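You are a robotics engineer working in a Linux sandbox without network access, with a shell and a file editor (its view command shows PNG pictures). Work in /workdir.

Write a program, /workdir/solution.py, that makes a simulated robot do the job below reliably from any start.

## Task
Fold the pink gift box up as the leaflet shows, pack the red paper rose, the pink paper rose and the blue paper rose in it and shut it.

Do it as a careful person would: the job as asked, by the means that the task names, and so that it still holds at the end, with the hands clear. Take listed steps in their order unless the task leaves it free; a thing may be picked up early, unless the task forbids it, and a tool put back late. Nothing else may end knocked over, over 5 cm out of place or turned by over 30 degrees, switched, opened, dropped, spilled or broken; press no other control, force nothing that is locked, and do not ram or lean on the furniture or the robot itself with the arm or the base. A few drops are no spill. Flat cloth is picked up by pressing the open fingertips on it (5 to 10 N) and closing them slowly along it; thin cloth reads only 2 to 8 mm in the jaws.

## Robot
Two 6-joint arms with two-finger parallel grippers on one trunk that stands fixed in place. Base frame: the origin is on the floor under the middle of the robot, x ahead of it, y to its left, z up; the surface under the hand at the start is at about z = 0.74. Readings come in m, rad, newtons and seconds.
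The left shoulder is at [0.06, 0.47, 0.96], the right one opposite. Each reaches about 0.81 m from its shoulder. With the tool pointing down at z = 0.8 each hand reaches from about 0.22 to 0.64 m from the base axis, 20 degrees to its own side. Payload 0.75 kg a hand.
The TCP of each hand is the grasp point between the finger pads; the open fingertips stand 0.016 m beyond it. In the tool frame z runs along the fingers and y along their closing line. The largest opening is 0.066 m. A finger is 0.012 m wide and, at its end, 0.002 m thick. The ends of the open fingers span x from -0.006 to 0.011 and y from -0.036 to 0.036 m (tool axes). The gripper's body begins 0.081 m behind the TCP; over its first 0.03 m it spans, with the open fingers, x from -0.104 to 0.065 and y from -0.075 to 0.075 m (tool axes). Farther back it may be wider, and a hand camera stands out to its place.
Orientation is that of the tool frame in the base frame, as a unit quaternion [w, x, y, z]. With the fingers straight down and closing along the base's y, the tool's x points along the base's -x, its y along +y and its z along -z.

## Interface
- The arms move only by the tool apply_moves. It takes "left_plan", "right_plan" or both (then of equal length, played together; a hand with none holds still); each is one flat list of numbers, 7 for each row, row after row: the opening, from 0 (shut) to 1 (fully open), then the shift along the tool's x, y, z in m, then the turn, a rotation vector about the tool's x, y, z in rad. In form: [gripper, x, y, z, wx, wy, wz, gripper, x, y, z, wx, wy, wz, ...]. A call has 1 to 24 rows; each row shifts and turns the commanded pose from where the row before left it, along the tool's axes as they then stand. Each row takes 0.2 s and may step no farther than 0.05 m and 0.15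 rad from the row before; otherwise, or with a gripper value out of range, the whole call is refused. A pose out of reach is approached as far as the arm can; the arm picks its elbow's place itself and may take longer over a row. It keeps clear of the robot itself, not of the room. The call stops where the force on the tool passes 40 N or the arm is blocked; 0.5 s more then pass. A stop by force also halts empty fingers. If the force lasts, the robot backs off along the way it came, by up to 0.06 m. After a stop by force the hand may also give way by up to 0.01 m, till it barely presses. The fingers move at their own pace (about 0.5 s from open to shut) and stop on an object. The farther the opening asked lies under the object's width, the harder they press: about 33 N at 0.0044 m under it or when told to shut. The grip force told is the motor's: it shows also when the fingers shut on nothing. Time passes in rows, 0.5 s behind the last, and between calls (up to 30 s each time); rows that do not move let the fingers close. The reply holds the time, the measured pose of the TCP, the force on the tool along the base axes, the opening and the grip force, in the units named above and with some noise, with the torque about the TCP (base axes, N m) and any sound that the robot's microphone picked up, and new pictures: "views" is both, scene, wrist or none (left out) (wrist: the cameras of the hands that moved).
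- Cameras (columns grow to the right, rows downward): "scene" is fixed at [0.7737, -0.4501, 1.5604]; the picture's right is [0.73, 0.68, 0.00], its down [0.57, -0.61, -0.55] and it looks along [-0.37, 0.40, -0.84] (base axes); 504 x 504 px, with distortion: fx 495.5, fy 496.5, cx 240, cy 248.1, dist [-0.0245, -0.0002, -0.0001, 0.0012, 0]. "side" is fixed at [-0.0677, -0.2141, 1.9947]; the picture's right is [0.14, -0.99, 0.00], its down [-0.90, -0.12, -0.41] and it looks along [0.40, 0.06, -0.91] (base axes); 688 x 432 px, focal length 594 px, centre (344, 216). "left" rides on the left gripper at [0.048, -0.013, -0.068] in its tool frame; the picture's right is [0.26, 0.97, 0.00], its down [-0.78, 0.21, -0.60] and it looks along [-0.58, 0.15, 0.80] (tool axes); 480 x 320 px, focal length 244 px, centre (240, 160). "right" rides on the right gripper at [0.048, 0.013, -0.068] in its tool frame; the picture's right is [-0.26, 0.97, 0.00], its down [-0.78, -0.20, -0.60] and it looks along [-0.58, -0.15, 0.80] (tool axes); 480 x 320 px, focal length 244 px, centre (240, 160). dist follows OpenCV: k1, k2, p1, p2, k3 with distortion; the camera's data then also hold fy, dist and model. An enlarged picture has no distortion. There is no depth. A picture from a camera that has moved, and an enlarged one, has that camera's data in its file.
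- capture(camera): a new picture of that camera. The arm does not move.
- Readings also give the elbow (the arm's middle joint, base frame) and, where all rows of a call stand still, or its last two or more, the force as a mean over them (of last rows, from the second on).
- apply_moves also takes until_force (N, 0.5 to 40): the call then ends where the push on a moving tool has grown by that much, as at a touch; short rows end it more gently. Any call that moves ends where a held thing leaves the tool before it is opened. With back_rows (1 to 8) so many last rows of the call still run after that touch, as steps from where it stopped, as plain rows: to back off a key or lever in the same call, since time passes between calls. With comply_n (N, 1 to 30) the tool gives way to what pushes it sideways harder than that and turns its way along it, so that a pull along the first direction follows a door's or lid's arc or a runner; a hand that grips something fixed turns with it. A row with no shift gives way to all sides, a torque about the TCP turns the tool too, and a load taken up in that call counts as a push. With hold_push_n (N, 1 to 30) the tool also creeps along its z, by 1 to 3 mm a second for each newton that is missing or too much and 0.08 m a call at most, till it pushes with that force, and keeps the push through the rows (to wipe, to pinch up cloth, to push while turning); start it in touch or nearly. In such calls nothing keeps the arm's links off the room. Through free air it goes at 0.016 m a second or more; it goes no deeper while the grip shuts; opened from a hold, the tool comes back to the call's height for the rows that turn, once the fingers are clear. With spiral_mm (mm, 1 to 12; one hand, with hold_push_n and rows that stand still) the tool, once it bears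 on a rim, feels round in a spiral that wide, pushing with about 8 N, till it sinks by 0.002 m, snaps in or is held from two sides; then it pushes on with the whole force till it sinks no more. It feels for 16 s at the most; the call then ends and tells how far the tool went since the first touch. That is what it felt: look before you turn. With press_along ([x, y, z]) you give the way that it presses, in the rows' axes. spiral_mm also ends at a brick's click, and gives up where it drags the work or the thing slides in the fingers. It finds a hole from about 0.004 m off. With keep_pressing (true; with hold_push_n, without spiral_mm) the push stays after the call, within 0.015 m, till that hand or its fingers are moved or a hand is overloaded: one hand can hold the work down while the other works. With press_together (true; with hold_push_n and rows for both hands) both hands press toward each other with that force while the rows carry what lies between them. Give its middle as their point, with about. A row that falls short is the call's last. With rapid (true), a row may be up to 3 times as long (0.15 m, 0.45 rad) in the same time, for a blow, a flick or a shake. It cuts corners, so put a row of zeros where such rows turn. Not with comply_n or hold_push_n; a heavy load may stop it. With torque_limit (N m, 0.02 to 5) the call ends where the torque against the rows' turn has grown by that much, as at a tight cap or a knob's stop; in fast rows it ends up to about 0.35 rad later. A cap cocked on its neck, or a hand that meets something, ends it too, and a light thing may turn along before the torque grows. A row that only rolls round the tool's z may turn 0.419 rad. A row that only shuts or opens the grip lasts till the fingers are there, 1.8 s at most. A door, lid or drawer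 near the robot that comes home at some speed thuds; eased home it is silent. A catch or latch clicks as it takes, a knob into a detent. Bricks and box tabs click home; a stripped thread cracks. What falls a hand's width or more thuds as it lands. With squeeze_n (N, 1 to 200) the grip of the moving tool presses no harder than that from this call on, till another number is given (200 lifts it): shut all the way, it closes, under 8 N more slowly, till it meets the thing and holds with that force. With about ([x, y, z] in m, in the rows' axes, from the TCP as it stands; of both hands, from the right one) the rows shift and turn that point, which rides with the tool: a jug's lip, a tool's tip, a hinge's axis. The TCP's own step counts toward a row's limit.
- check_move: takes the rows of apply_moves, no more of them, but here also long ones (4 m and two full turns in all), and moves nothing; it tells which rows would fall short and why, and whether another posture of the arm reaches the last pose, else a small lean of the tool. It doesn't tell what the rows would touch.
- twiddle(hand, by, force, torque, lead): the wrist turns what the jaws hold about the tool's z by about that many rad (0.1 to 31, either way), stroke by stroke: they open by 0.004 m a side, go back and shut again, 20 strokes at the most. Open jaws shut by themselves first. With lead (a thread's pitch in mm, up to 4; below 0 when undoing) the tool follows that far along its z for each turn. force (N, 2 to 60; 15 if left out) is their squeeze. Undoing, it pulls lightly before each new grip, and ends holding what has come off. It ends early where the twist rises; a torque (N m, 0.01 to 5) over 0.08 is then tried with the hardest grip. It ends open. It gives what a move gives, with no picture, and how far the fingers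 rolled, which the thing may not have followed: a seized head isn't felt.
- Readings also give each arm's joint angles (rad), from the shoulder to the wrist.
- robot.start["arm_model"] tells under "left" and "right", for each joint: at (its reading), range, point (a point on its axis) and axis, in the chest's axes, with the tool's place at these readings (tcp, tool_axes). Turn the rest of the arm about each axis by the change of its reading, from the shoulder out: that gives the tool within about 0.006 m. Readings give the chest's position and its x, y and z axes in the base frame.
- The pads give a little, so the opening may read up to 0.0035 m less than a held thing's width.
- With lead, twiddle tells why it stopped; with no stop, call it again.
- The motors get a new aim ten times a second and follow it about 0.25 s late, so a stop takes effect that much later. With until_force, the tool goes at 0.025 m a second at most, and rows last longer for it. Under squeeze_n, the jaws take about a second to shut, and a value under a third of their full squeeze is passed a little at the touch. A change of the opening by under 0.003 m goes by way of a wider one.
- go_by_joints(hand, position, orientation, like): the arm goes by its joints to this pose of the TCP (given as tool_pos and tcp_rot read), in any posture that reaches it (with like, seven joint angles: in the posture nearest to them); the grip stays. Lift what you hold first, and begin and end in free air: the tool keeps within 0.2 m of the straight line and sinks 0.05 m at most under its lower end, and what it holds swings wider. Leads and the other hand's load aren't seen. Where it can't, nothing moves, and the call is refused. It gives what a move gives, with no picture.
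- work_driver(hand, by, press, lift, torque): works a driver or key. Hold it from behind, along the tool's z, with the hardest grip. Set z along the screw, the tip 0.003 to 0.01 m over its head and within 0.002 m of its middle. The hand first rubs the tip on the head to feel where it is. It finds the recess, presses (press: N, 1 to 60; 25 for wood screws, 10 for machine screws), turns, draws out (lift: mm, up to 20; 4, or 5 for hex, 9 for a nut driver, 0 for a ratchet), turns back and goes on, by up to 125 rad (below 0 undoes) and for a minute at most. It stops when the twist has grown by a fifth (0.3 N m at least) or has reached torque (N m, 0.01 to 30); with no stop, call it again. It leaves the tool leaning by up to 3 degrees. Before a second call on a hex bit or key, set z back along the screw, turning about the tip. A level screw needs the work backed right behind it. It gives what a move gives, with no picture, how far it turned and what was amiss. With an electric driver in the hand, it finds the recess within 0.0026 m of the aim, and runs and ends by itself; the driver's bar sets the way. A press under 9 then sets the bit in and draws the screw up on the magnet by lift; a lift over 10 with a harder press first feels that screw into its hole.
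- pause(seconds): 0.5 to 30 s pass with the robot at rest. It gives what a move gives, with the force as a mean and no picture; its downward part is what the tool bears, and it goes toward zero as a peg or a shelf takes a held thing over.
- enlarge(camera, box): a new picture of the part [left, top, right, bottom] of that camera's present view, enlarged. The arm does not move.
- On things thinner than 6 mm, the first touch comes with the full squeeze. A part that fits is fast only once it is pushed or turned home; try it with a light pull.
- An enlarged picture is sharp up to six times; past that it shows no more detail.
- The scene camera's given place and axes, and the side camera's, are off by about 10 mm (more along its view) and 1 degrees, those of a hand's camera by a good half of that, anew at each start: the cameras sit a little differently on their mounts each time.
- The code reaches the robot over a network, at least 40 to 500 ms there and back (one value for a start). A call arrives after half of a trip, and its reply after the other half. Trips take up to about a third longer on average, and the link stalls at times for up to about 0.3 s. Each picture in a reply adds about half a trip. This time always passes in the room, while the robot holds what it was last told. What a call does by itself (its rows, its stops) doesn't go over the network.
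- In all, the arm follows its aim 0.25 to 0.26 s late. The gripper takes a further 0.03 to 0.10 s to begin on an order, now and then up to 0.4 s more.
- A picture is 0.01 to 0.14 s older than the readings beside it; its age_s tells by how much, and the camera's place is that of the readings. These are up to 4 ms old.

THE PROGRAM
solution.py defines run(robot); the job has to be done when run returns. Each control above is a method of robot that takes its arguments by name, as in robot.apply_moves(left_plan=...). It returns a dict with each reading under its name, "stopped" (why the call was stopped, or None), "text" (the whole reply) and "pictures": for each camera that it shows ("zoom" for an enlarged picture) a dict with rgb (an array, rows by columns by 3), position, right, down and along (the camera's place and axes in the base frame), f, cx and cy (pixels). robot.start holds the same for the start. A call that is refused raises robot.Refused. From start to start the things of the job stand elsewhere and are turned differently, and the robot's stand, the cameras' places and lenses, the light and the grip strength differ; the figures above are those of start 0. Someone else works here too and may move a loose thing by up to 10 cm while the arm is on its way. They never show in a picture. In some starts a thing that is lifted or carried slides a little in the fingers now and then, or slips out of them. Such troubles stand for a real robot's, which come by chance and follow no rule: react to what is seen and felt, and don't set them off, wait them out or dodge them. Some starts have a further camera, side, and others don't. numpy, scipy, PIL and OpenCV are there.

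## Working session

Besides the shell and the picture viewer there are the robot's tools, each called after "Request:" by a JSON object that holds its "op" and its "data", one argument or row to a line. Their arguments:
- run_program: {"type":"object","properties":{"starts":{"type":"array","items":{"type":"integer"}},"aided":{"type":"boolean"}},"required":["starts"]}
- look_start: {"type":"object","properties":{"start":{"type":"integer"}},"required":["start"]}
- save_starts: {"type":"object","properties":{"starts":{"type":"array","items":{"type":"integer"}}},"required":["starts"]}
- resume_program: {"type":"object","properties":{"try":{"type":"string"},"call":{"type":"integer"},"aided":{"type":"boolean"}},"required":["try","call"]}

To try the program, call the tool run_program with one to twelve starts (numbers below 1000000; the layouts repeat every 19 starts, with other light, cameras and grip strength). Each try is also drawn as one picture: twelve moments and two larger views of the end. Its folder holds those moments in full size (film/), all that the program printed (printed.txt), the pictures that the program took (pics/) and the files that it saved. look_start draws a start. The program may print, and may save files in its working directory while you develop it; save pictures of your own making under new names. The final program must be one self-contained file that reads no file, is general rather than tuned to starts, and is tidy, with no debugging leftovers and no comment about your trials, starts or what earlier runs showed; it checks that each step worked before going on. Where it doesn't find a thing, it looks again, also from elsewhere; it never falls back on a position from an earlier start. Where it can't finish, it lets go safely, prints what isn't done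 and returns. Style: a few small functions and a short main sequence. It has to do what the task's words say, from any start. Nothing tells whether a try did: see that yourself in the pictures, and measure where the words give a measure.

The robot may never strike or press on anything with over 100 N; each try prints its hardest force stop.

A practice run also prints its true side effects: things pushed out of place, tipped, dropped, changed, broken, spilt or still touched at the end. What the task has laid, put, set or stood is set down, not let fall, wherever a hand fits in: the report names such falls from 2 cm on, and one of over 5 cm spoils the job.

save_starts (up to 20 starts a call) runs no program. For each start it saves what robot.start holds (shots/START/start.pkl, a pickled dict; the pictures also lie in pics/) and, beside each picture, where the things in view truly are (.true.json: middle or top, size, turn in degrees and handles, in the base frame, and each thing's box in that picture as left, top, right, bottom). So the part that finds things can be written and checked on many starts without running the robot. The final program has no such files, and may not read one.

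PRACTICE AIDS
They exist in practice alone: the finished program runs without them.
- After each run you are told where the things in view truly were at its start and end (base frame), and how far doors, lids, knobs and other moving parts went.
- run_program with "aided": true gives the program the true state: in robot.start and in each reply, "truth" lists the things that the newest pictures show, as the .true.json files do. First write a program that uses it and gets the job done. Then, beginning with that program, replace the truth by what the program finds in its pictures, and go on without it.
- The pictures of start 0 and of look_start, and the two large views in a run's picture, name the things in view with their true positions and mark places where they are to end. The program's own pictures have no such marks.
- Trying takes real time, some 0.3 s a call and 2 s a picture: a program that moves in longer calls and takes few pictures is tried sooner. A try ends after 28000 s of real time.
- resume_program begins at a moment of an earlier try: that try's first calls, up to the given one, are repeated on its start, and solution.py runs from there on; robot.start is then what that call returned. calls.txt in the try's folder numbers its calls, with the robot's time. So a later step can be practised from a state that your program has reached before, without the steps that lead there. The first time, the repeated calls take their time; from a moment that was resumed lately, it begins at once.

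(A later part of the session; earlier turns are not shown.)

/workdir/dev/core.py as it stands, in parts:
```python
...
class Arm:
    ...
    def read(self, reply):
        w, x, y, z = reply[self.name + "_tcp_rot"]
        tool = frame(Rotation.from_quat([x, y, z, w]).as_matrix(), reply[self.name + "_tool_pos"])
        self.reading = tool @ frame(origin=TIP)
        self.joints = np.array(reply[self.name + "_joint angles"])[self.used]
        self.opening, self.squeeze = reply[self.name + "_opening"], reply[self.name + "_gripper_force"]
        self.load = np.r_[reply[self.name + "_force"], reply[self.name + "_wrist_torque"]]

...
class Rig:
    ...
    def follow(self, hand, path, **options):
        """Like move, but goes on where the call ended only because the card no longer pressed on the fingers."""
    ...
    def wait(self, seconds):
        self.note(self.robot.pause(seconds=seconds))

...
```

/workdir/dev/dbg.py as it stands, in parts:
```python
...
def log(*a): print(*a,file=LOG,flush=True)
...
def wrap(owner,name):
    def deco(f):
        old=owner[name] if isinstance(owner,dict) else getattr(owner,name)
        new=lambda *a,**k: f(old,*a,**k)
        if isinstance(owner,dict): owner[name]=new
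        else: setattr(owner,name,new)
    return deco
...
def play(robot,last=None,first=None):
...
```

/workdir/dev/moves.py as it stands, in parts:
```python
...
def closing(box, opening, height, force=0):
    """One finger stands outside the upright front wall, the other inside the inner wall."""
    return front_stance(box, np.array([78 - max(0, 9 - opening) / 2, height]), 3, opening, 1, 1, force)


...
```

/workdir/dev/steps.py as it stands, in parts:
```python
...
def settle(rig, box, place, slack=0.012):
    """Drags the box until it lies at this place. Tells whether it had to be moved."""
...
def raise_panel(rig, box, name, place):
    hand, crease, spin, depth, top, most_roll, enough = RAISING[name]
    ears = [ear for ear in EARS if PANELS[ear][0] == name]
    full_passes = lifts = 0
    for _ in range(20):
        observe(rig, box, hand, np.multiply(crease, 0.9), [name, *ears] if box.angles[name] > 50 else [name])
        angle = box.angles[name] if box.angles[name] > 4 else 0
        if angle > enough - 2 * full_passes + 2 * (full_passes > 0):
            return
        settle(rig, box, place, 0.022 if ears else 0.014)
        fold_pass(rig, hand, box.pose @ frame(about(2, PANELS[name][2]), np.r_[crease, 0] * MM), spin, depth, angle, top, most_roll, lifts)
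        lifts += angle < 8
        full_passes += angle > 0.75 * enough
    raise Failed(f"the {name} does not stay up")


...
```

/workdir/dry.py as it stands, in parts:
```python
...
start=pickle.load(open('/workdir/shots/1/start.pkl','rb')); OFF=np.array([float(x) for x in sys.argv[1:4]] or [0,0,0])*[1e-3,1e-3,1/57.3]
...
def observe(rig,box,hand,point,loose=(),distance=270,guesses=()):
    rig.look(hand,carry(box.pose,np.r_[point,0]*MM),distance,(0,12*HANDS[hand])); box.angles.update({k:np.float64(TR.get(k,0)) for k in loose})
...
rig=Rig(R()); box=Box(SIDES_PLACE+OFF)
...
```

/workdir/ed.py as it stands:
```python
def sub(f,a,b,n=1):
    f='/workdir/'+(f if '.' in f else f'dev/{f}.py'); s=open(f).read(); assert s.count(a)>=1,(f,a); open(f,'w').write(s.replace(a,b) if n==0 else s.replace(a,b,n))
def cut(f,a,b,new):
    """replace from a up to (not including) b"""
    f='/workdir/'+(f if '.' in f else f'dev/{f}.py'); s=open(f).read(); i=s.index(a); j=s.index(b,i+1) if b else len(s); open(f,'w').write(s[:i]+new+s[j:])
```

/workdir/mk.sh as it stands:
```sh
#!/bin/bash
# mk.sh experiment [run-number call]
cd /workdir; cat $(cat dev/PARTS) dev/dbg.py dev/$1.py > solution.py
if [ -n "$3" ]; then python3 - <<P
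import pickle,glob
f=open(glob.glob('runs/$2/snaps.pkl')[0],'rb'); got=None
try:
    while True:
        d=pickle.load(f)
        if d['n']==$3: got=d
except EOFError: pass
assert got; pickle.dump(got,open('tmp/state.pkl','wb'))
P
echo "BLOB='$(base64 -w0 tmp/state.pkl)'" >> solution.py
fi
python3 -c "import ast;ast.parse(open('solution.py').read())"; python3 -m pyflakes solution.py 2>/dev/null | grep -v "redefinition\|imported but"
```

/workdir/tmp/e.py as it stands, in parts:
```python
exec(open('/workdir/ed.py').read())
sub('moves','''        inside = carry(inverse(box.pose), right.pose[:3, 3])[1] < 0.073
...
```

```bash
cd /workdir && cat dev/cal.py dev/roses.py
```

```text
# ---------------------------------------------------------------- calibration

def finger_edges(opening):
    """Points on the fingers' outlines, the edges' directions and points inside (tool frame)."""
    points, along, inside = [], [], []
    for sign in (1, -1):
        y = opening / 2 - 0.13 * MM
        top, low, outer = (np.array([x * MM, sign * (y + t * MM), 0.016]) for x, t in ((8.1, 0), (-1.76, 0), (8.1, 1.38)))
        lines = [(outer, np.array([0.217, sign * 0.391, -1]) * 0.03)]
        if opening > 0.02:
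            lines += [(top, low - top), (low, np.array([-0.326, sign * 0.082, -1]) * 0.03)]
        for start, span in lines:
            for share in np.linspace(0.12, 0.88, 8):
                points.append(start + span * share)
                along.append(unit(span))
                inside.append([0.002, sign * (y + 0.004), 0])
    return np.array(points), np.array(along), np.array(inside)


def fit_edges(measure, count, spread, reaches):
    """Fits numbers to picture edges. measure(x, reach) gives a function from x to pixel misses.

    Returns the numbers, the information that the edges hold about them, and the misses."""
    x = np.zeros(count)
    for reach in reaches:
        misses = measure(x, reach)
        fit = least_squares(lambda x: np.r_[misses(x), 0.3 * x / spread], x, loss="cauchy",
                            f_scale=max(0.5, reach / 5), x_scale=spread, max_nfev=12)
        x = fit.x
    slope = fit.jac[:-count]
    return x, slope.T @ slope / 0.5 ** 2, np.abs(fit.fun[:-count])


def whitener(information, play):
    """Weights for a measured pose that also has this much play."""
    covariance = np.linalg.inv(information + np.eye(len(play))) + np.diag(np.square(play))
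    return np.linalg.cholesky(np.linalg.inv(covariance)).T


def measure_mount(views):
    """How the hand camera sits, from the outlines of the fingers, with weights."""
    camera = frame(origin=TIP) @ views[0].arm.camera

    def measure(x, reach):
        seen = []
        for view in views:
            points, along, inside = finger_edges(view.opening)
            pixels, normals = view.normals(points, along, inside, camera @ twist(x))
            found, strength = find_steps(-np.minimum(view.brightness, 170), pixels, normals, reach)
            seen.append((view, *(values[strength > 40] for values in (points, found, normals))))
        return lambda x: np.concatenate([view.misses(*edges, camera @ twist(x)) for view, *edges in seen])
    mount, information, misses = fit_edges(measure, 6, np.repeat([0.006, 0.004], 3), (40, 30, 20, 12, 6, 3, 2))
    if len(misses) < 20 * len(views) or np.median(misses) > 0.5:
        raise Failed("the hand camera does not show the fingers as expected")
    return mount, whitener(information / len(views), np.full(6, 1e-4))


def outline_edges():
    """Points on the flat blank's outline, its direction there and points inside."""
    ends = BLANK.cuts[:, 2:]
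    along = np.tile(unit(ends[:, 1] - ends[:, 0]), (2, 1))
    points = np.concatenate([ends[:, 0] * share + ends[:, 1] * (1 - share) for share in (0.3, 0.7)])
    normals = np.tile(BLANK.normals, (2, 1))
    free = np.all([BLANK.panel_at(points + normals * out * MM) < 0 for out in (4, 7, 10)], axis=0)
    return points[free], along[free], (points - 2 * MM * normals)[free]


def measure_camera(view, box):
    """The camera's pose in the frame of the flat blank, with weights; None if it does not show the blank."""
    view.place()
    match = Match(view, box.place, box.angles, [], (0.05, 0.03)).solve(finest=2)
    start = match.scene(match.x)[0]
    points, along, inside = outline_edges()
    redness = cv2.GaussianBlur(view.redness, (0, 0), 0.5)

    def measure(x, reach):
        pixels, normals = view.normals(points, along, inside, start @ twist(x))
        found, strength = find_steps(redness, pixels, normals, reach, 1 - view.known)
        good = (strength > 30) & (carry(inverse(start), points)[:, 2] > 0.02)
        return lambda x: view.misses(points[good], found[good], normals[good], start @ twist(x))
    x, information, misses = fit_edges(measure, 6, np.repeat([0.06, 0.02], 3), (10, 6, 3, 2))
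    if len(misses) < 50 or np.percentile(misses, 75) > 0.5:
        return None
    return start @ twist(x), whitener(information, np.repeat([0.002, 0.0006], 3))


def fit_arms(rig, box, views):
    """Fits both arms' errors and the blank's place to the pictures. Tells whether they all agree."""
    spread = np.tile(np.repeat([0.01, 0.02, 0.06, 0.005, 0.003, 0.005, 0.004], [3, 2, 1, 3, 3, 3, 3]), 2)
    mounts = {hand: measure_mount([view for view in views if view.arm.name == hand]) for hand in HANDS}
    seen = [(view, *camera) for view in views if (camera := measure_camera(view, box))]
    if min(sum(view.arm.name == hand for view, *_ in seen) for hand in HANDS) < 3:
        return False

    def misses(x):
        errors = dict(zip(HANDS, x[:36].reshape(2, 18)))
        parts = [weights @ untwist(inverse(planar(*x[36:]) @ camera) @ view.place(errors[view.arm.name]))
                 for view, camera, weights in seen]
        parts += [weights @ (errors[hand][12:] - mount) for hand, (mount, weights) in mounts.items()]
        return np.concatenate(parts + [x[:36] / spread])
    fit = least_squares(misses, np.r_[np.zeros(36), box.place], loss="soft_l1", f_scale=2.5, x_scale=0.01)
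    if fit.fun.std() > 3:
        return False
    for hand, errors in zip(HANDS, fit.x[:36].reshape(2, 18)):
        rig.arms[hand].correct(errors)
    for view in views:
        view.place()
    box.place = fit.x[36:]
    return True


# Y on the blank, distance, lean toward X and toward the hand's own side, spin away from that side
CALIBRATION_VIEWS = ((90, 330, 0, 20, 0), (110, 250, -10, 10, -20), (90, 260, -20, 40, -50), (60, 230, 10, 35, 20),
                     (100, 230, 0, 35, 60), (60, 260, 0, 20, 90), (60, 240, -10, 25, 150))


def calibrate(rig, box):
    """Learns from pictures of the flat blank where the hands truly are. Gives the pictures, or None."""
    views = []
    for hand, sign in HANDS.items():
        for y, distance, forward, aside, spin in CALIBRATION_VIEWS:
            point = carry(box.pose, [0, (sign * y - 30) * MM, 0])
            try:
                views.append(rig.look(hand, point, distance, (forward, sign * aside), -sign * spin, least=0.125))
            except Failed:
                continue
    return views if fit_arms(rig, box, views) else None


def find_blank(rig):
    """Finds the flat blank and calibrates the arms on it. Gives the box and the pictures."""
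    for hand, point in (("right", (0.37, -0.15)), ("left", (0.4, -0.05)), ("right", (0.3, -0.25)), ("right", (0.45, -0.1))):
        box = Box(np.r_[point, 0])
        match = Match(rig.look(hand, point, 440, (5, 10 * HANDS[hand])), box.place, box.angles, [], (0.02, 0.01))
        box.place = match.search().solve(finest=2).x[:3]
        if match.misfit() < 0.15 and (views := calibrate(rig, box)):
            return box, views
    raise Failed("the flat box was not found")


def observe(rig, box, hand, point, loose=(), distance=270, guesses=()):
    """Updates the box's place and the angles of the loose panels, for which there may be several guesses.

    Where the picture fits none, it looks again from elsewhere."""
    starts = [box.angles] + [{**box.angles, **dict(zip(loose, guess))} for guess in guesses]
    matches = []
    for farther, forward, aside in ((0, 0, 12), (60, 8, 25), (130, -10, 15)):
        try:
            view = rig.look(hand, carry(box.pose, np.r_[point, 0] * MM), distance + farther, (forward, aside * HANDS[hand]))
        except Failed:
            continue
        match = min((Match(view, box.place, angles, loose).solve() for angles in starts), key=lambda match: match.cost(match.x, 1))
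        if match.misfit() > 0.03:
            match.search().solve()
        if match.misfit() > 0.005:
            angles = match.found()
            more = [name for name in PANELS if name not in loose and (abs(angles[name]) > 4 or name in EARS and angles[PANELS[name][0]] > 60)]
            match = Match(view, match.x[:3], angles, [*loose, *more]).solve()
        matches.append(match)
        if match.misfit() < 0.005:
            break
    match = min(matches, key=Match.misfit, default=None)
    if match is None or match.misfit() > 0.025:
        raise Failed("the box does not look as expected")
    box.place, box.angles = match.x[:3], match.found()
    return match.view


# ---------------------------------------------------------------- roses

ROSES = ("red", "pink", "blue")
SLOTS = [(-20, -44), (20, -12), (-20, 20), *product((-28, 28, 0), (-46, -23, 0, 24))]       # places in the box, the best first
LEANS = (12, 24, 34, 42)                        # leaning, the hand reaches farther; only the first two fit into the box
# balls (x, y, z, radius; mm from the fingertips, tool frame) that cover the open hand
HAND_BALLS = np.array([(0, sign * y, z, radius) for sign in (1, -1) for y, z, radius in ((36, -4, 4), (42, -30, 12), (48, -65, 18), (50, -112, 30))]
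                      + [(0, 0, -112, 32), (45, 0, -86, 22), (-72, 0, -142, 34), (0, 0, -175, 45)]) * MM
LOADED_BALLS = np.r_[HAND_BALLS, [(0, 0, -0.012, 0.024)]]       # with a rose in it


def table_grid(cell, *heights):
    x, y, z = np.meshgrid(np.arange(0.15, 0.75, cell), np.arange(-0.45, 0.45, cell), np.add(heights, TABLE_Z), indexing="ij")
    return np.stack([x, y, z], -1)


def roses_in(view):
    """The places of the roses that a picture shows whole."""
    grid = table_grid(0.002, 0.014)[:, :, 0]
    pixels = view.project(grid)
    pink, warm = (sample(image, pixels, outside=0) for image in (view.pink, view.warm))
    masks = {"red": (pink > 0.35) & (warm > 0.36), "pink": (pink > 0.27) & (warm < 0.36), "blue": warm < -0.2}
    found = {}
    for colour, mask in masks.items():
        count, labels = cv2.connectedComponents(thick(cv2.morphologyEx(np.uint8(mask), cv2.MORPH_CLOSE, disc(3)), 7))
        for blob in (np.uint8(labels == label) for label in range(1, count)):
            ring = cv2.dilate(blob, disc(9)) > cv2.dilate(blob, disc(5))
            if 950 < 4 * blob.sum() < 2800 and ((warm > 0.06) | (pink > 0.05))[ring].mean() > 0.75:
                found[colour] = grid[blob > 0].mean(axis=0)[:2]
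    return found


class Room:
    """What stands on the table: all places behind which no picture shows the table, and the roses."""

    def __init__(self, views):
        sightings = [roses_in(view) for view in views]
        self.roses = {colour: np.median([seen[colour] for seen in sightings if colour in seen], axis=0)
                      for colour in ROSES if any(colour in seen for seen in sightings)}
        grid = table_grid(0.01, *np.arange(0.012, 0.22, 0.01))
        solid = np.all([sample(view.known, view.project(grid), outside=0, order=0) == 0 for view in views], axis=0)
        solid[..., :7] |= solid[..., 7:9].all(axis=2, keepdims=True)       # a wooden foot looks like the table
        solid[grid[..., 0] < 0.25] = ((grid[..., 0] < 0.205) & (grid[..., 2] < 0.84))[grid[..., 0] < 0.25]      # the robot's stand
        for place in self.roses.values():
            solid[np.linalg.norm(grid[..., :2] - place, axis=-1) < 0.036] = False
        self.corner, self.distances = grid[0, 0, 0], distance_transform_edt(~np.logical_and.accumulate(solid, axis=2)) * 0.01

    def space(self, points, others):
        """How far the points are from all that stands fixed, and from these other points."""
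        fixed = map_coordinates(self.distances, ((points - self.corner) / 0.01).T, order=1, mode="nearest") - 0.005
        return np.minimum(fixed, np.linalg.norm(points[:, None] - others, axis=2).min(axis=1))

    def clearance(self, pose, box, held, balls=HAND_BALLS):
        """The least distance of the hand from all things but the rose of this colour."""
        others = np.array([(*place + 0.017 * heading(angle), TABLE_Z + 0.022)
                           for colour, place in self.roses.items() if colour != held for angle in range(0, 360, 45)])
        card = box.points()
        others = np.r_[others.reshape(-1, 3), card[card[:, 2] > TABLE_Z + 0.01], [[0, 0, 0]]]
        return (self.space(carry(pose, balls[:, :3]), others) - balls[:, 3]).min()


def look_left(rig, point, distance, spin=0):
    """A picture of a point anywhere on the table, from the left hand."""
    lean = np.interp(point[0], [0.33, 0.62], [5, -20]), np.interp(point[1], [-0.1, 0.3], [28, 0])
    return rig.look("left", point, distance, lean, spin, least=0.135)


def survey(rig, views=()):
    """Looks over the table, and again from nearer if a rose is missing."""
    views = list(views)
    for distance in (350, 260):
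        views += [look_left(rig, point, distance) for point in ((0.3, 0.3), (0.32, 0.08), (0.46, 0.08), (0.58, 0), (0.58, 0.22), (0.44, 0.3))]
        views += [look_left(rig, (0.43, y), distance, -90) for y in (0.28, 0.18, 0.08, -0.03)]
        room = Room(views)
        if len(room.roses) == len(ROSES):
            return room
    raise Failed("not all three roses were found")


def sight_rose(rig, room, colour):
    """A close look at where the rose should be; where it is not, a search."""
    for distance in (230, 370, 230, None, 230):
        seen = roses_in(look_left(rig, room.roses[colour], distance)) if distance else survey(rig).roses
        moved = colour not in seen or np.linalg.norm(seen[colour] - room.roses[colour]) > 0.04
        room.roses.update(seen)
        if distance == 230 and not moved:
            return
    raise Failed(f"the {colour} rose was not found")


def rose_pose(place, lean, toward, height=7):
    """The wrist leans toward this direction; the fingers close across it."""
    return hand_pose(planar(*place, np.radians(toward)), (0, 0, height), (lean, 0), 180)


def best_grasp(arm, room, box, colour, place, lean):
    """The clearance and the pose of the roomiest hold, with this lean, of a rose at this place."""
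    options = [(-1, 0, None)]
    for toward in range(20, 240, 12):
        pose = rose_pose(place, lean, toward * HANDS[arm.name])
        joints = [arm.posture(lifted(pose, height)) for height in (-0.008, 0.1)]
        if all(angles is not None and angles[4] > 0.3 and abs(angles[5]) < 2.2 for angles in joints):
            options.append((min(room.clearance(pose, box, colour), 0.02), -abs(toward - 110), pose))
    return max(options, key=lambda option: option[:2])[::2]


def holds_rose(arm):
    return 0.026 < arm.opening < 0.048


def grip_rose(rig, hand, pose):
    rig.hop(hand, lifted(pose, 0.04), 0.135, grip=1)
    rig.fly(hand, pose)
    rig.go(hand, pose, grip=0, squeeze_n=5)
    for _ in range(4):
        before = rig.arms[hand].opening
        rig.wait(0.5)
        if before - rig.arms[hand].opening < 0.0005:
            break


def rose_way(arm, room, box, colour, start, end, least):
    """The lowest clear way from over one pose to over the other, or else the highest that the arm reaches."""
    way = None
    for height in (least, 0.07, 0.095, 0.12, 0.135, 0.15):
        ends = [arm.posture(at_least(pose, height)) for pose in (start, end)]
        if any(joints is None or joints[4] < 0.1 for joints in ends):
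            break
        way = [at_least(pose, height) for pose in (start, *arm.between(*ends, 12), end)]
        if min(room.clearance(pose, box, colour, LOADED_BALLS) for pose in way) > 0.008:
            break
    if way is None:
        raise Failed(f"the {colour} rose cannot be carried there")
    return way


def carry_rose(rig, hand, room, box, colour, start, end, least=0.045):
    """Takes the rose at one pose and sets it down at the other."""
    arm = rig.arms[hand]
    way = rose_way(arm, room, box, colour, start, end, least)
    grip_rose(rig, hand, start)
    try:
        for poses in (way[:1], way[1:], [lifted(end, 0.008)]):
            if holds_rose(arm):
                rig.fly(hand, *poses, step=0.025)
    except (Failed, rig.robot.Refused):
        end = start         # it is put back
        rig.go(hand, at_least(arm.goal, way[0][2, 3] - TABLE_Z), way[0], step=0.025)
    if holds_rose(arm):
        rig.go(hand, end)
    arrived = holds_rose(arm)
    rig.go(hand, arm.goal, grip=(arm.opening + 0.009) / FULL_OPENING if arrived else 0.7, squeeze_n=200)
    rig.go(hand, at_least(arm.goal, 0.1))
    if arrived:
        room.roses[colour] = end[:2, 3]


def nearest(points, others):
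    """For each point, the level distance to the nearest of the others."""
    return np.linalg.norm(np.atleast_2d(points)[:, None, :2] - others[:, :2], axis=2).min(axis=1)


def first_grasp(rig, room, box, colour, place, hands=HANDS, leans=LEANS):
    """Clearance, pose, hand and lean of the first of these ways to hold a rose that is roomy, or else of the roomiest."""
    grasps = []
    for hand, lean in product(hands, leans):
        grasps.append((*best_grasp(rig.arms[hand], room, box, colour, place, lean), hand, lean))
        if grasps[-1][0] > 0.006:
            break
    return max(grasps, key=lambda grasp: grasp[0])


def move_rose(rig, room, box, colour, taboos):
    """Takes a rose to a free spot that keeps these (points, distance), if possible one from which it can be packed."""
    place = room.roses[colour]
    _, start, hand, lean = first_grasp(rig, room, box, colour, place)
    if start is None:
        raise Failed(f"the {colour} rose is out of reach")
    arm = rig.arms[hand]
    others = np.array([(*other, TABLE_Z + 0.02) for name, other in room.roses.items() if name != colour])
    spots = table_grid(0.015, 0.02).reshape(-1, 3)
    spots = spots[(spots[:, 0] > 0.27) & (nearest(spots, arm.points[:1]) < 0.565 + 0.2 * np.sin(np.radians(lean)))]
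    spots = spots[room.space(spots, others) > 0.045]
    for points, distance in (*taboos, (place[None], 0.02)):
        spots = spots[nearest(spots, points) > distance]
    costs = (nearest(spots, place[None]) - 6 * np.minimum(room.space(spots, others), 0.08)
             + 4 * np.maximum(nearest(spots, rig.arms["left"].points[:1]), 0.63))
    options = []
    for spot in spots[np.argsort(costs)][:30, :2]:
        clearance, end = best_grasp(arm, room, box, colour, spot, lean)
        handy = clearance > 0.008 and first_grasp(rig, room, box, colour, spot, ["left"], LEANS[:2])[0] > 0.006
        options.append((handy, min(clearance, 0.008), end))
        if handy:
            break
    _, clearance, end = max(options, key=lambda option: option[:2], default=(False, -1, None))
    if clearance < 0:
        raise Failed(f"there is no free spot for the {colour} rose")
    carry_rose(rig, hand, room, box, colour, start, end)


def clear_roses(rig, room, box):
    """Moves the roses that lie where the box is to be dragged and folded."""
    dragged = (*SIDES_PLACE[:2], box.place[2])
    places = [np.linspace(*ends, 6) for ends in ((box.place, dragged), (dragged, SIDES_PLACE), (box.place, SIDES_PLACE))]
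    way = np.concatenate([box.points(place)[::3] for place in np.concatenate(places)])
    work = np.r_[box.points(SIDES_PLACE), box.points(np.add(FRONT_PLACE, [0, 0.015, 0]), WALLS), box.points(WINGS_PLACE, WALLS + EARS + FRONT)]

    def in_the_way():
        return [colour for colour, place in room.roses.items() if nearest(place, way) < 0.035 or nearest(place, work) < 0.052]
    for _ in range(9):
        if not in_the_way():
            return
        colour = max(in_the_way(), key=lambda colour: room.roses[colour][1])
        sight_rose(rig, room, colour)
        if colour in in_the_way():
            move_rose(rig, room, box, colour, [(way, 0.045), (work, 0.064)])
    raise Failed("a rose stays in the way of the box")
```

```bash
cd /workdir && python3 - <<'P'
exec(open('/workdir/ed.py').read())
sub('steps','''    for _ in range(20):
        observe(rig, box, hand, np.multiply(crease, 0.9)''','''    for count in range(20):
        observe(rig, box, hand, np.multiply(crease, 0.9)''')
sub('steps','settle(rig, box, place, 0.022 if ears else 0.014)','settle(rig, box, place, 0.022 if ears and count else 0.014)')
P
cat dry.py | head -60; ls runs | tail -15; nproc; cat tmp/lock.py | head -30
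```

```text
"""dry.py [dx dy dtheta]: all folding steps on a purely kinematic stand-in; reports reach errors and clearance to glue/pompom places."""
import sys,pickle,numpy as np
for p in open('/workdir/dev/PARTS').read().split(): exec(open('/workdir/'+p).read())
start=pickle.load(open('/workdir/shots/1/start.pkl','rb')); OFF=np.array([float(x) for x in sys.argv[1:4]] or [0,0,0])*[1e-3,1e-3,1/57.3]
GLUE=[(.42,.175),(.46,.175)]; worst={}; STEP=['']; INFO=['']
class R:
    class Refused(Exception): pass
    def __init__(s): s.a={h:Arm(start,h) for h in HANDS}; s.start=start; s.t=0
    def reply(s):
        r=dict(start,stopped=None,text='')
        for h,a in s.a.items():
            t=a.aim@frame(origin=-TIP); x,y,z,w=Rotation.from_matrix(t[:3,:3]).as_quat(); q=np.zeros(7); q[a.used]=a.joints
            r.update({h+'_tool_pos':t[:3,3],h+'_tcp_rot':[w,x,y,z],h+'_joint angles':q,h+'_opening':a.grip*.066,h+'_gripper_force':5})
        return r
    def apply_moves(s,left_plan=None,right_plan=None,**k):
        s.t+=.7+len(left_plan or right_plan)/35
        for h,p in (('left',left_plan),('right',right_plan)):
            if p is None: continue
            a=s.a[h]
            for r in np.reshape(p,(-1,7)):
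                assert np.linalg.norm(r[1:4])<=.05 and np.linalg.norm(r[4:])<=.15,r
                a.aim=a.aim@frame(origin=-TIP)@frame(turn(r[4:]),r[1:4])@frame(origin=TIP); a.grip=r[0]
                q=a.solve(a.aim,a.joints)
                if q is None: print('aim out of reach',STEP,h,a.aim[:3,3])
                else: a.joints=q
        return s.reply()
    def go_by_joints(s,**k): return s.reply()
    def pause(s,seconds): s.t+=seconds; return s.reply()
    def capture(s,camera): return dict(pictures=start['pictures'])
def View(*a): return None
oldrow=Arm.row; GOAL={}
def note(k,d):
    if d<worst.get(k,(9,))[0]: worst[k]=(d,STEP[0]+' '+INFO[0])
def row(a,pose,grip,push):
    r=oldrow(a,pose,grip,push); B=HAND_BALLS.copy(); B[[0,1,4,5],1]-=np.sign(B[[0,1,4,5],1])*.033*(1-grip); P=carry(pose,B[:,:3]); GOAL[a.name]=P; INFO[0]=f'{a.name} {np.round((pose[:3,3]-[0,0,.74])*1e3)} z{np.round(pose[:3,2],1)} x{np.round(pose[:3,0],1)} g{grip:.1f}'
    for g in GLUE:
        for n,c,rad,top in (('glue',g,.015,.854),('pom',np.add(g,(-.13,.025)),.024,.765)):
            note((n,g,STEP[0]),(np.hypot(np.maximum(np.linalg.norm(P[:,:2]-c,axis=1)-rad,0),np.maximum(P[:,2]-top,0))-B[:,3]).min())
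    if len(GOAL)==2: note(('hands',STEP[0].split()[0]),(np.linalg.norm(GOAL['left'][:,None]-GOAL['right'],axis=2)-B[:,3]-B[:,3,None]).min())
    note('q5',abs(a.planned[4])/57.3*57.3/17.45)
    return r
Arm.row=row
TR=dict.fromkeys(EARS,-42)
def observe(rig,box,hand,point,loose=(),distance=270,guesses=()):
    rig.look(hand,carry(box.pose,np.r_[point,0]*MM),distance,(0,12*HANDS[hand])); box.angles.update({k:np.float64(TR.get(k,0)) for k in loose})
def after(name,f):
    old=globals()[name]
    def new(*a,**k): base=STEP[0]; STEP[0]=base+' '+name; r=old(*a,**k); f(*a); STEP[0]=base; return r
    globals()[name]=new
NAME=['']
after('fold_pass',lambda rig,h,hi,sp,d,st,top,r,n: TR.update({NAME[0]:{0:20,20:55,55:92,92:100}[int(st)] if NAME[0]!='flap' or st==0 else 60}))
after('fold_ear',lambda rig,h,box,s,e,st: TR.update({f"{'far' if s>0 else 'near'} {'front' if e>0 else 'back'} ear":85}))
after('raise_front',lambda *a: TR.update(zip(FRONT,(40,8,41)))); after('lock_front',lambda *a: TR.update(zip(FRONT,LOCKED)))
after('roll_front',lambda *a: 0); after('release_front',lambda *a: 0)
after('lift_lid',lambda *a: TR.update({'back wall':26})); after('push_lid',lambda *a: TR.update({'back wall':43})); after('tuck_flap',lambda *a: TR.update({'back wall':88,'lid':92}))
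after('drag',lambda rig,box,t: setattr(box,'place',box.place+OFF*[1,1,.1]))
rig=Rig(R()); box=Box(SIDES_PLACE+OFF)
def do(name,f,*a):
    STEP[0]=name.replace(' ','_'); NAME[0]=name; t=rig.robot.t
    try: f(rig,box,*a)
075_start5
075_start6
075_start9
076_start11
076_start12
076_start14
076_start15
076_start16
076_start17
076_start18
076_start23
076_start3
076_start32
076_start7
076_start8
2
import re,sys,glob,numpy as np
num=r'\[\s*(\S+)\s+(\S+)\s+(\S+?)\s*\]'
for d in sorted(glob.glob(f'/workdir/runs/{sys.argv[1]}*')):
    L=open(d+'/verb.txt').read().split('\n'); clicks={int(n)+0:t.count('click') for n,t in re.findall(r'call (\d+) SOUND(.*)',open(d+'/log.txt').read())}
    ang={}; on=False; out=[]; last=None
    for l in L:
        if l.startswith('>'):
            if on: print(d.split('/')[-1],n0,' | '.join(out))
            on='lock_front' in l; out=[]; n0=l.split()[0]; last=None; continue
        for k,v in re.findall(r'(\w\w)=(-?\d+)',l): ang[k]=int(v)
        if not on or 'anchor' in l or not l: continue
        n=int(re.match(r'\[(\d+)',l)[1]); m=re.search(' r:'+num+r' m'+num+' F'+num,l)
        if not m: continue
        p=np.array(list(map(float,m.groups())))
        if ' l:' in l and last is not None and ' l:' not in last[1] and ' w ' not in l: out.append(f'y{last[0][1]:.1f} wt{ang["wt"]}'); base=out[-1]
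        if ' l:' in l: out[-1]=base+f'>y{p[1]:.0f} z{p[2]:.0f} F{p[8]:.0f} wt{ang["wt"]}'
        if n in clicks: base+='*'*clicks[n]; out[-1]+='*'*clicks[n]
        last=(p,l)
```

```bash
cd /workdir && cat > dev/sab.py <<'P'
SAB={'n':0}
@wrap(G,'lock_front')
def _(old,rig,box):
    SAB['n']+=1
    if SAB['n']<=SAB['skip']:
        log(f'[{rig.robot.n}] SABOTAGE lock skipped')
        for _ in range(2):
            rig.follow("left", [closing(box, 0, 14, 4)]); rig.wait(4); rig.follow("left", [closing(box, 7.7, 17, 4)])
        return
    old(rig,box)
def run(robot):
    SAB['skip']=int(abs(robot.start['left_tool_pos'][0])*1e4)%3
    log('skip',SAB['skip'])
    play(robot)
P
./mk.sh sab && python3 dry.py | tail -25
```

```text
(no output)
```

```bash
cd /workdir && sed -n 60,90p dry.py; python3 dry.py 2>&1 | tail; python3 dry.py 10 10 3 2>&1 | tail
```

```text
    try: f(rig,box,*a)
    except Failed as e: print('FAILED',STEP,e)
    len(sys.argv)>1 or print(name,round(rig.robot.t-t),end='; ')
for h in HANDS: STEP[0]='park'; rig.park(h)
for n in ('far side','near side'): do(n,raise_panel,n,SIDES_PLACE)
for e in ('back','front'): do(e+' ears',fold_ears,e)
do('inner wall',fold_front)
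for n in ('far wing','near wing','flap'): do(n,raise_panel,n,WINGS_PLACE)
do('back wall',raise_back_wall); do('shut',shut_lid); print()
for k,(d,s) in worst.items():
    if d<(.03 if len(sys.argv)<2 else .012) and (len(sys.argv)<2 or k=='q5'): print(k,round(d*1e3),s)
('hands', 'inner_wall') -16 inner_wall lock_front right [284.  36.  45.] z[ 0.2  0.3 -0.9] x[-0.   1.   0.3] g0.0
('glue', (0.42, 0.175), 'inner_wall raise_front') 21 inner_wall raise_front left [310. 104.  10.] z[ 0.1 -0.3 -0.9] x[-1.  -0.  -0.1] g0.4
('pom', (0.42, 0.175), 'inner_wall raise_front') 13 inner_wall raise_front left [310. 104.  10.] z[ 0.1 -0.3 -0.9] x[-1.  -0.  -0.1] g0.4
('pom', (0.46, 0.175), 'inner_wall raise_front') 15 inner_wall raise_front left [310. 104.  10.] z[ 0.1 -0.3 -0.9] x[-1.  -0.  -0.1] g0.4
('glue', (0.42, 0.175), 'inner_wall roll_front') 9 inner_wall roll_front left [371. 100.  58.] z[-0.2 -0.2 -1. ] x[-1.   0.   0.2] g0.7
('glue', (0.42, 0.175), 'far_wing drag') 23 far_wing drag left [381.  -2.   2.] z[-0.  -0.3 -0.9] x[-0.  -0.9  0.3] g0.0
('glue', (0.42, 0.175), 'back_wall drag') 29 back_wall drag left [375.  -5.   2.] z[-0.  -0.3 -0.9] x[-0.  -0.9  0.3] g0.0
('glue', (0.42, 0.175), 'shut') 21 shut left [350.  23.  47.] z[-0.  -0.6 -0.8] x[-0.  -0.8  0.6] g0.0
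('hands', 'shut') -6 shut tuck_flap left [305.   3. 118.] z[ 0.  -0.7 -0.7] x[-1.  0.  0.] g0.5
('glue', (0.42, 0.175), 'shut tuck_flap') 18 shut tuck_flap left [350.  73.  67.] z[-0.  -0.6 -0.8] x[-0.  -0.8  0.6] g0.0
```

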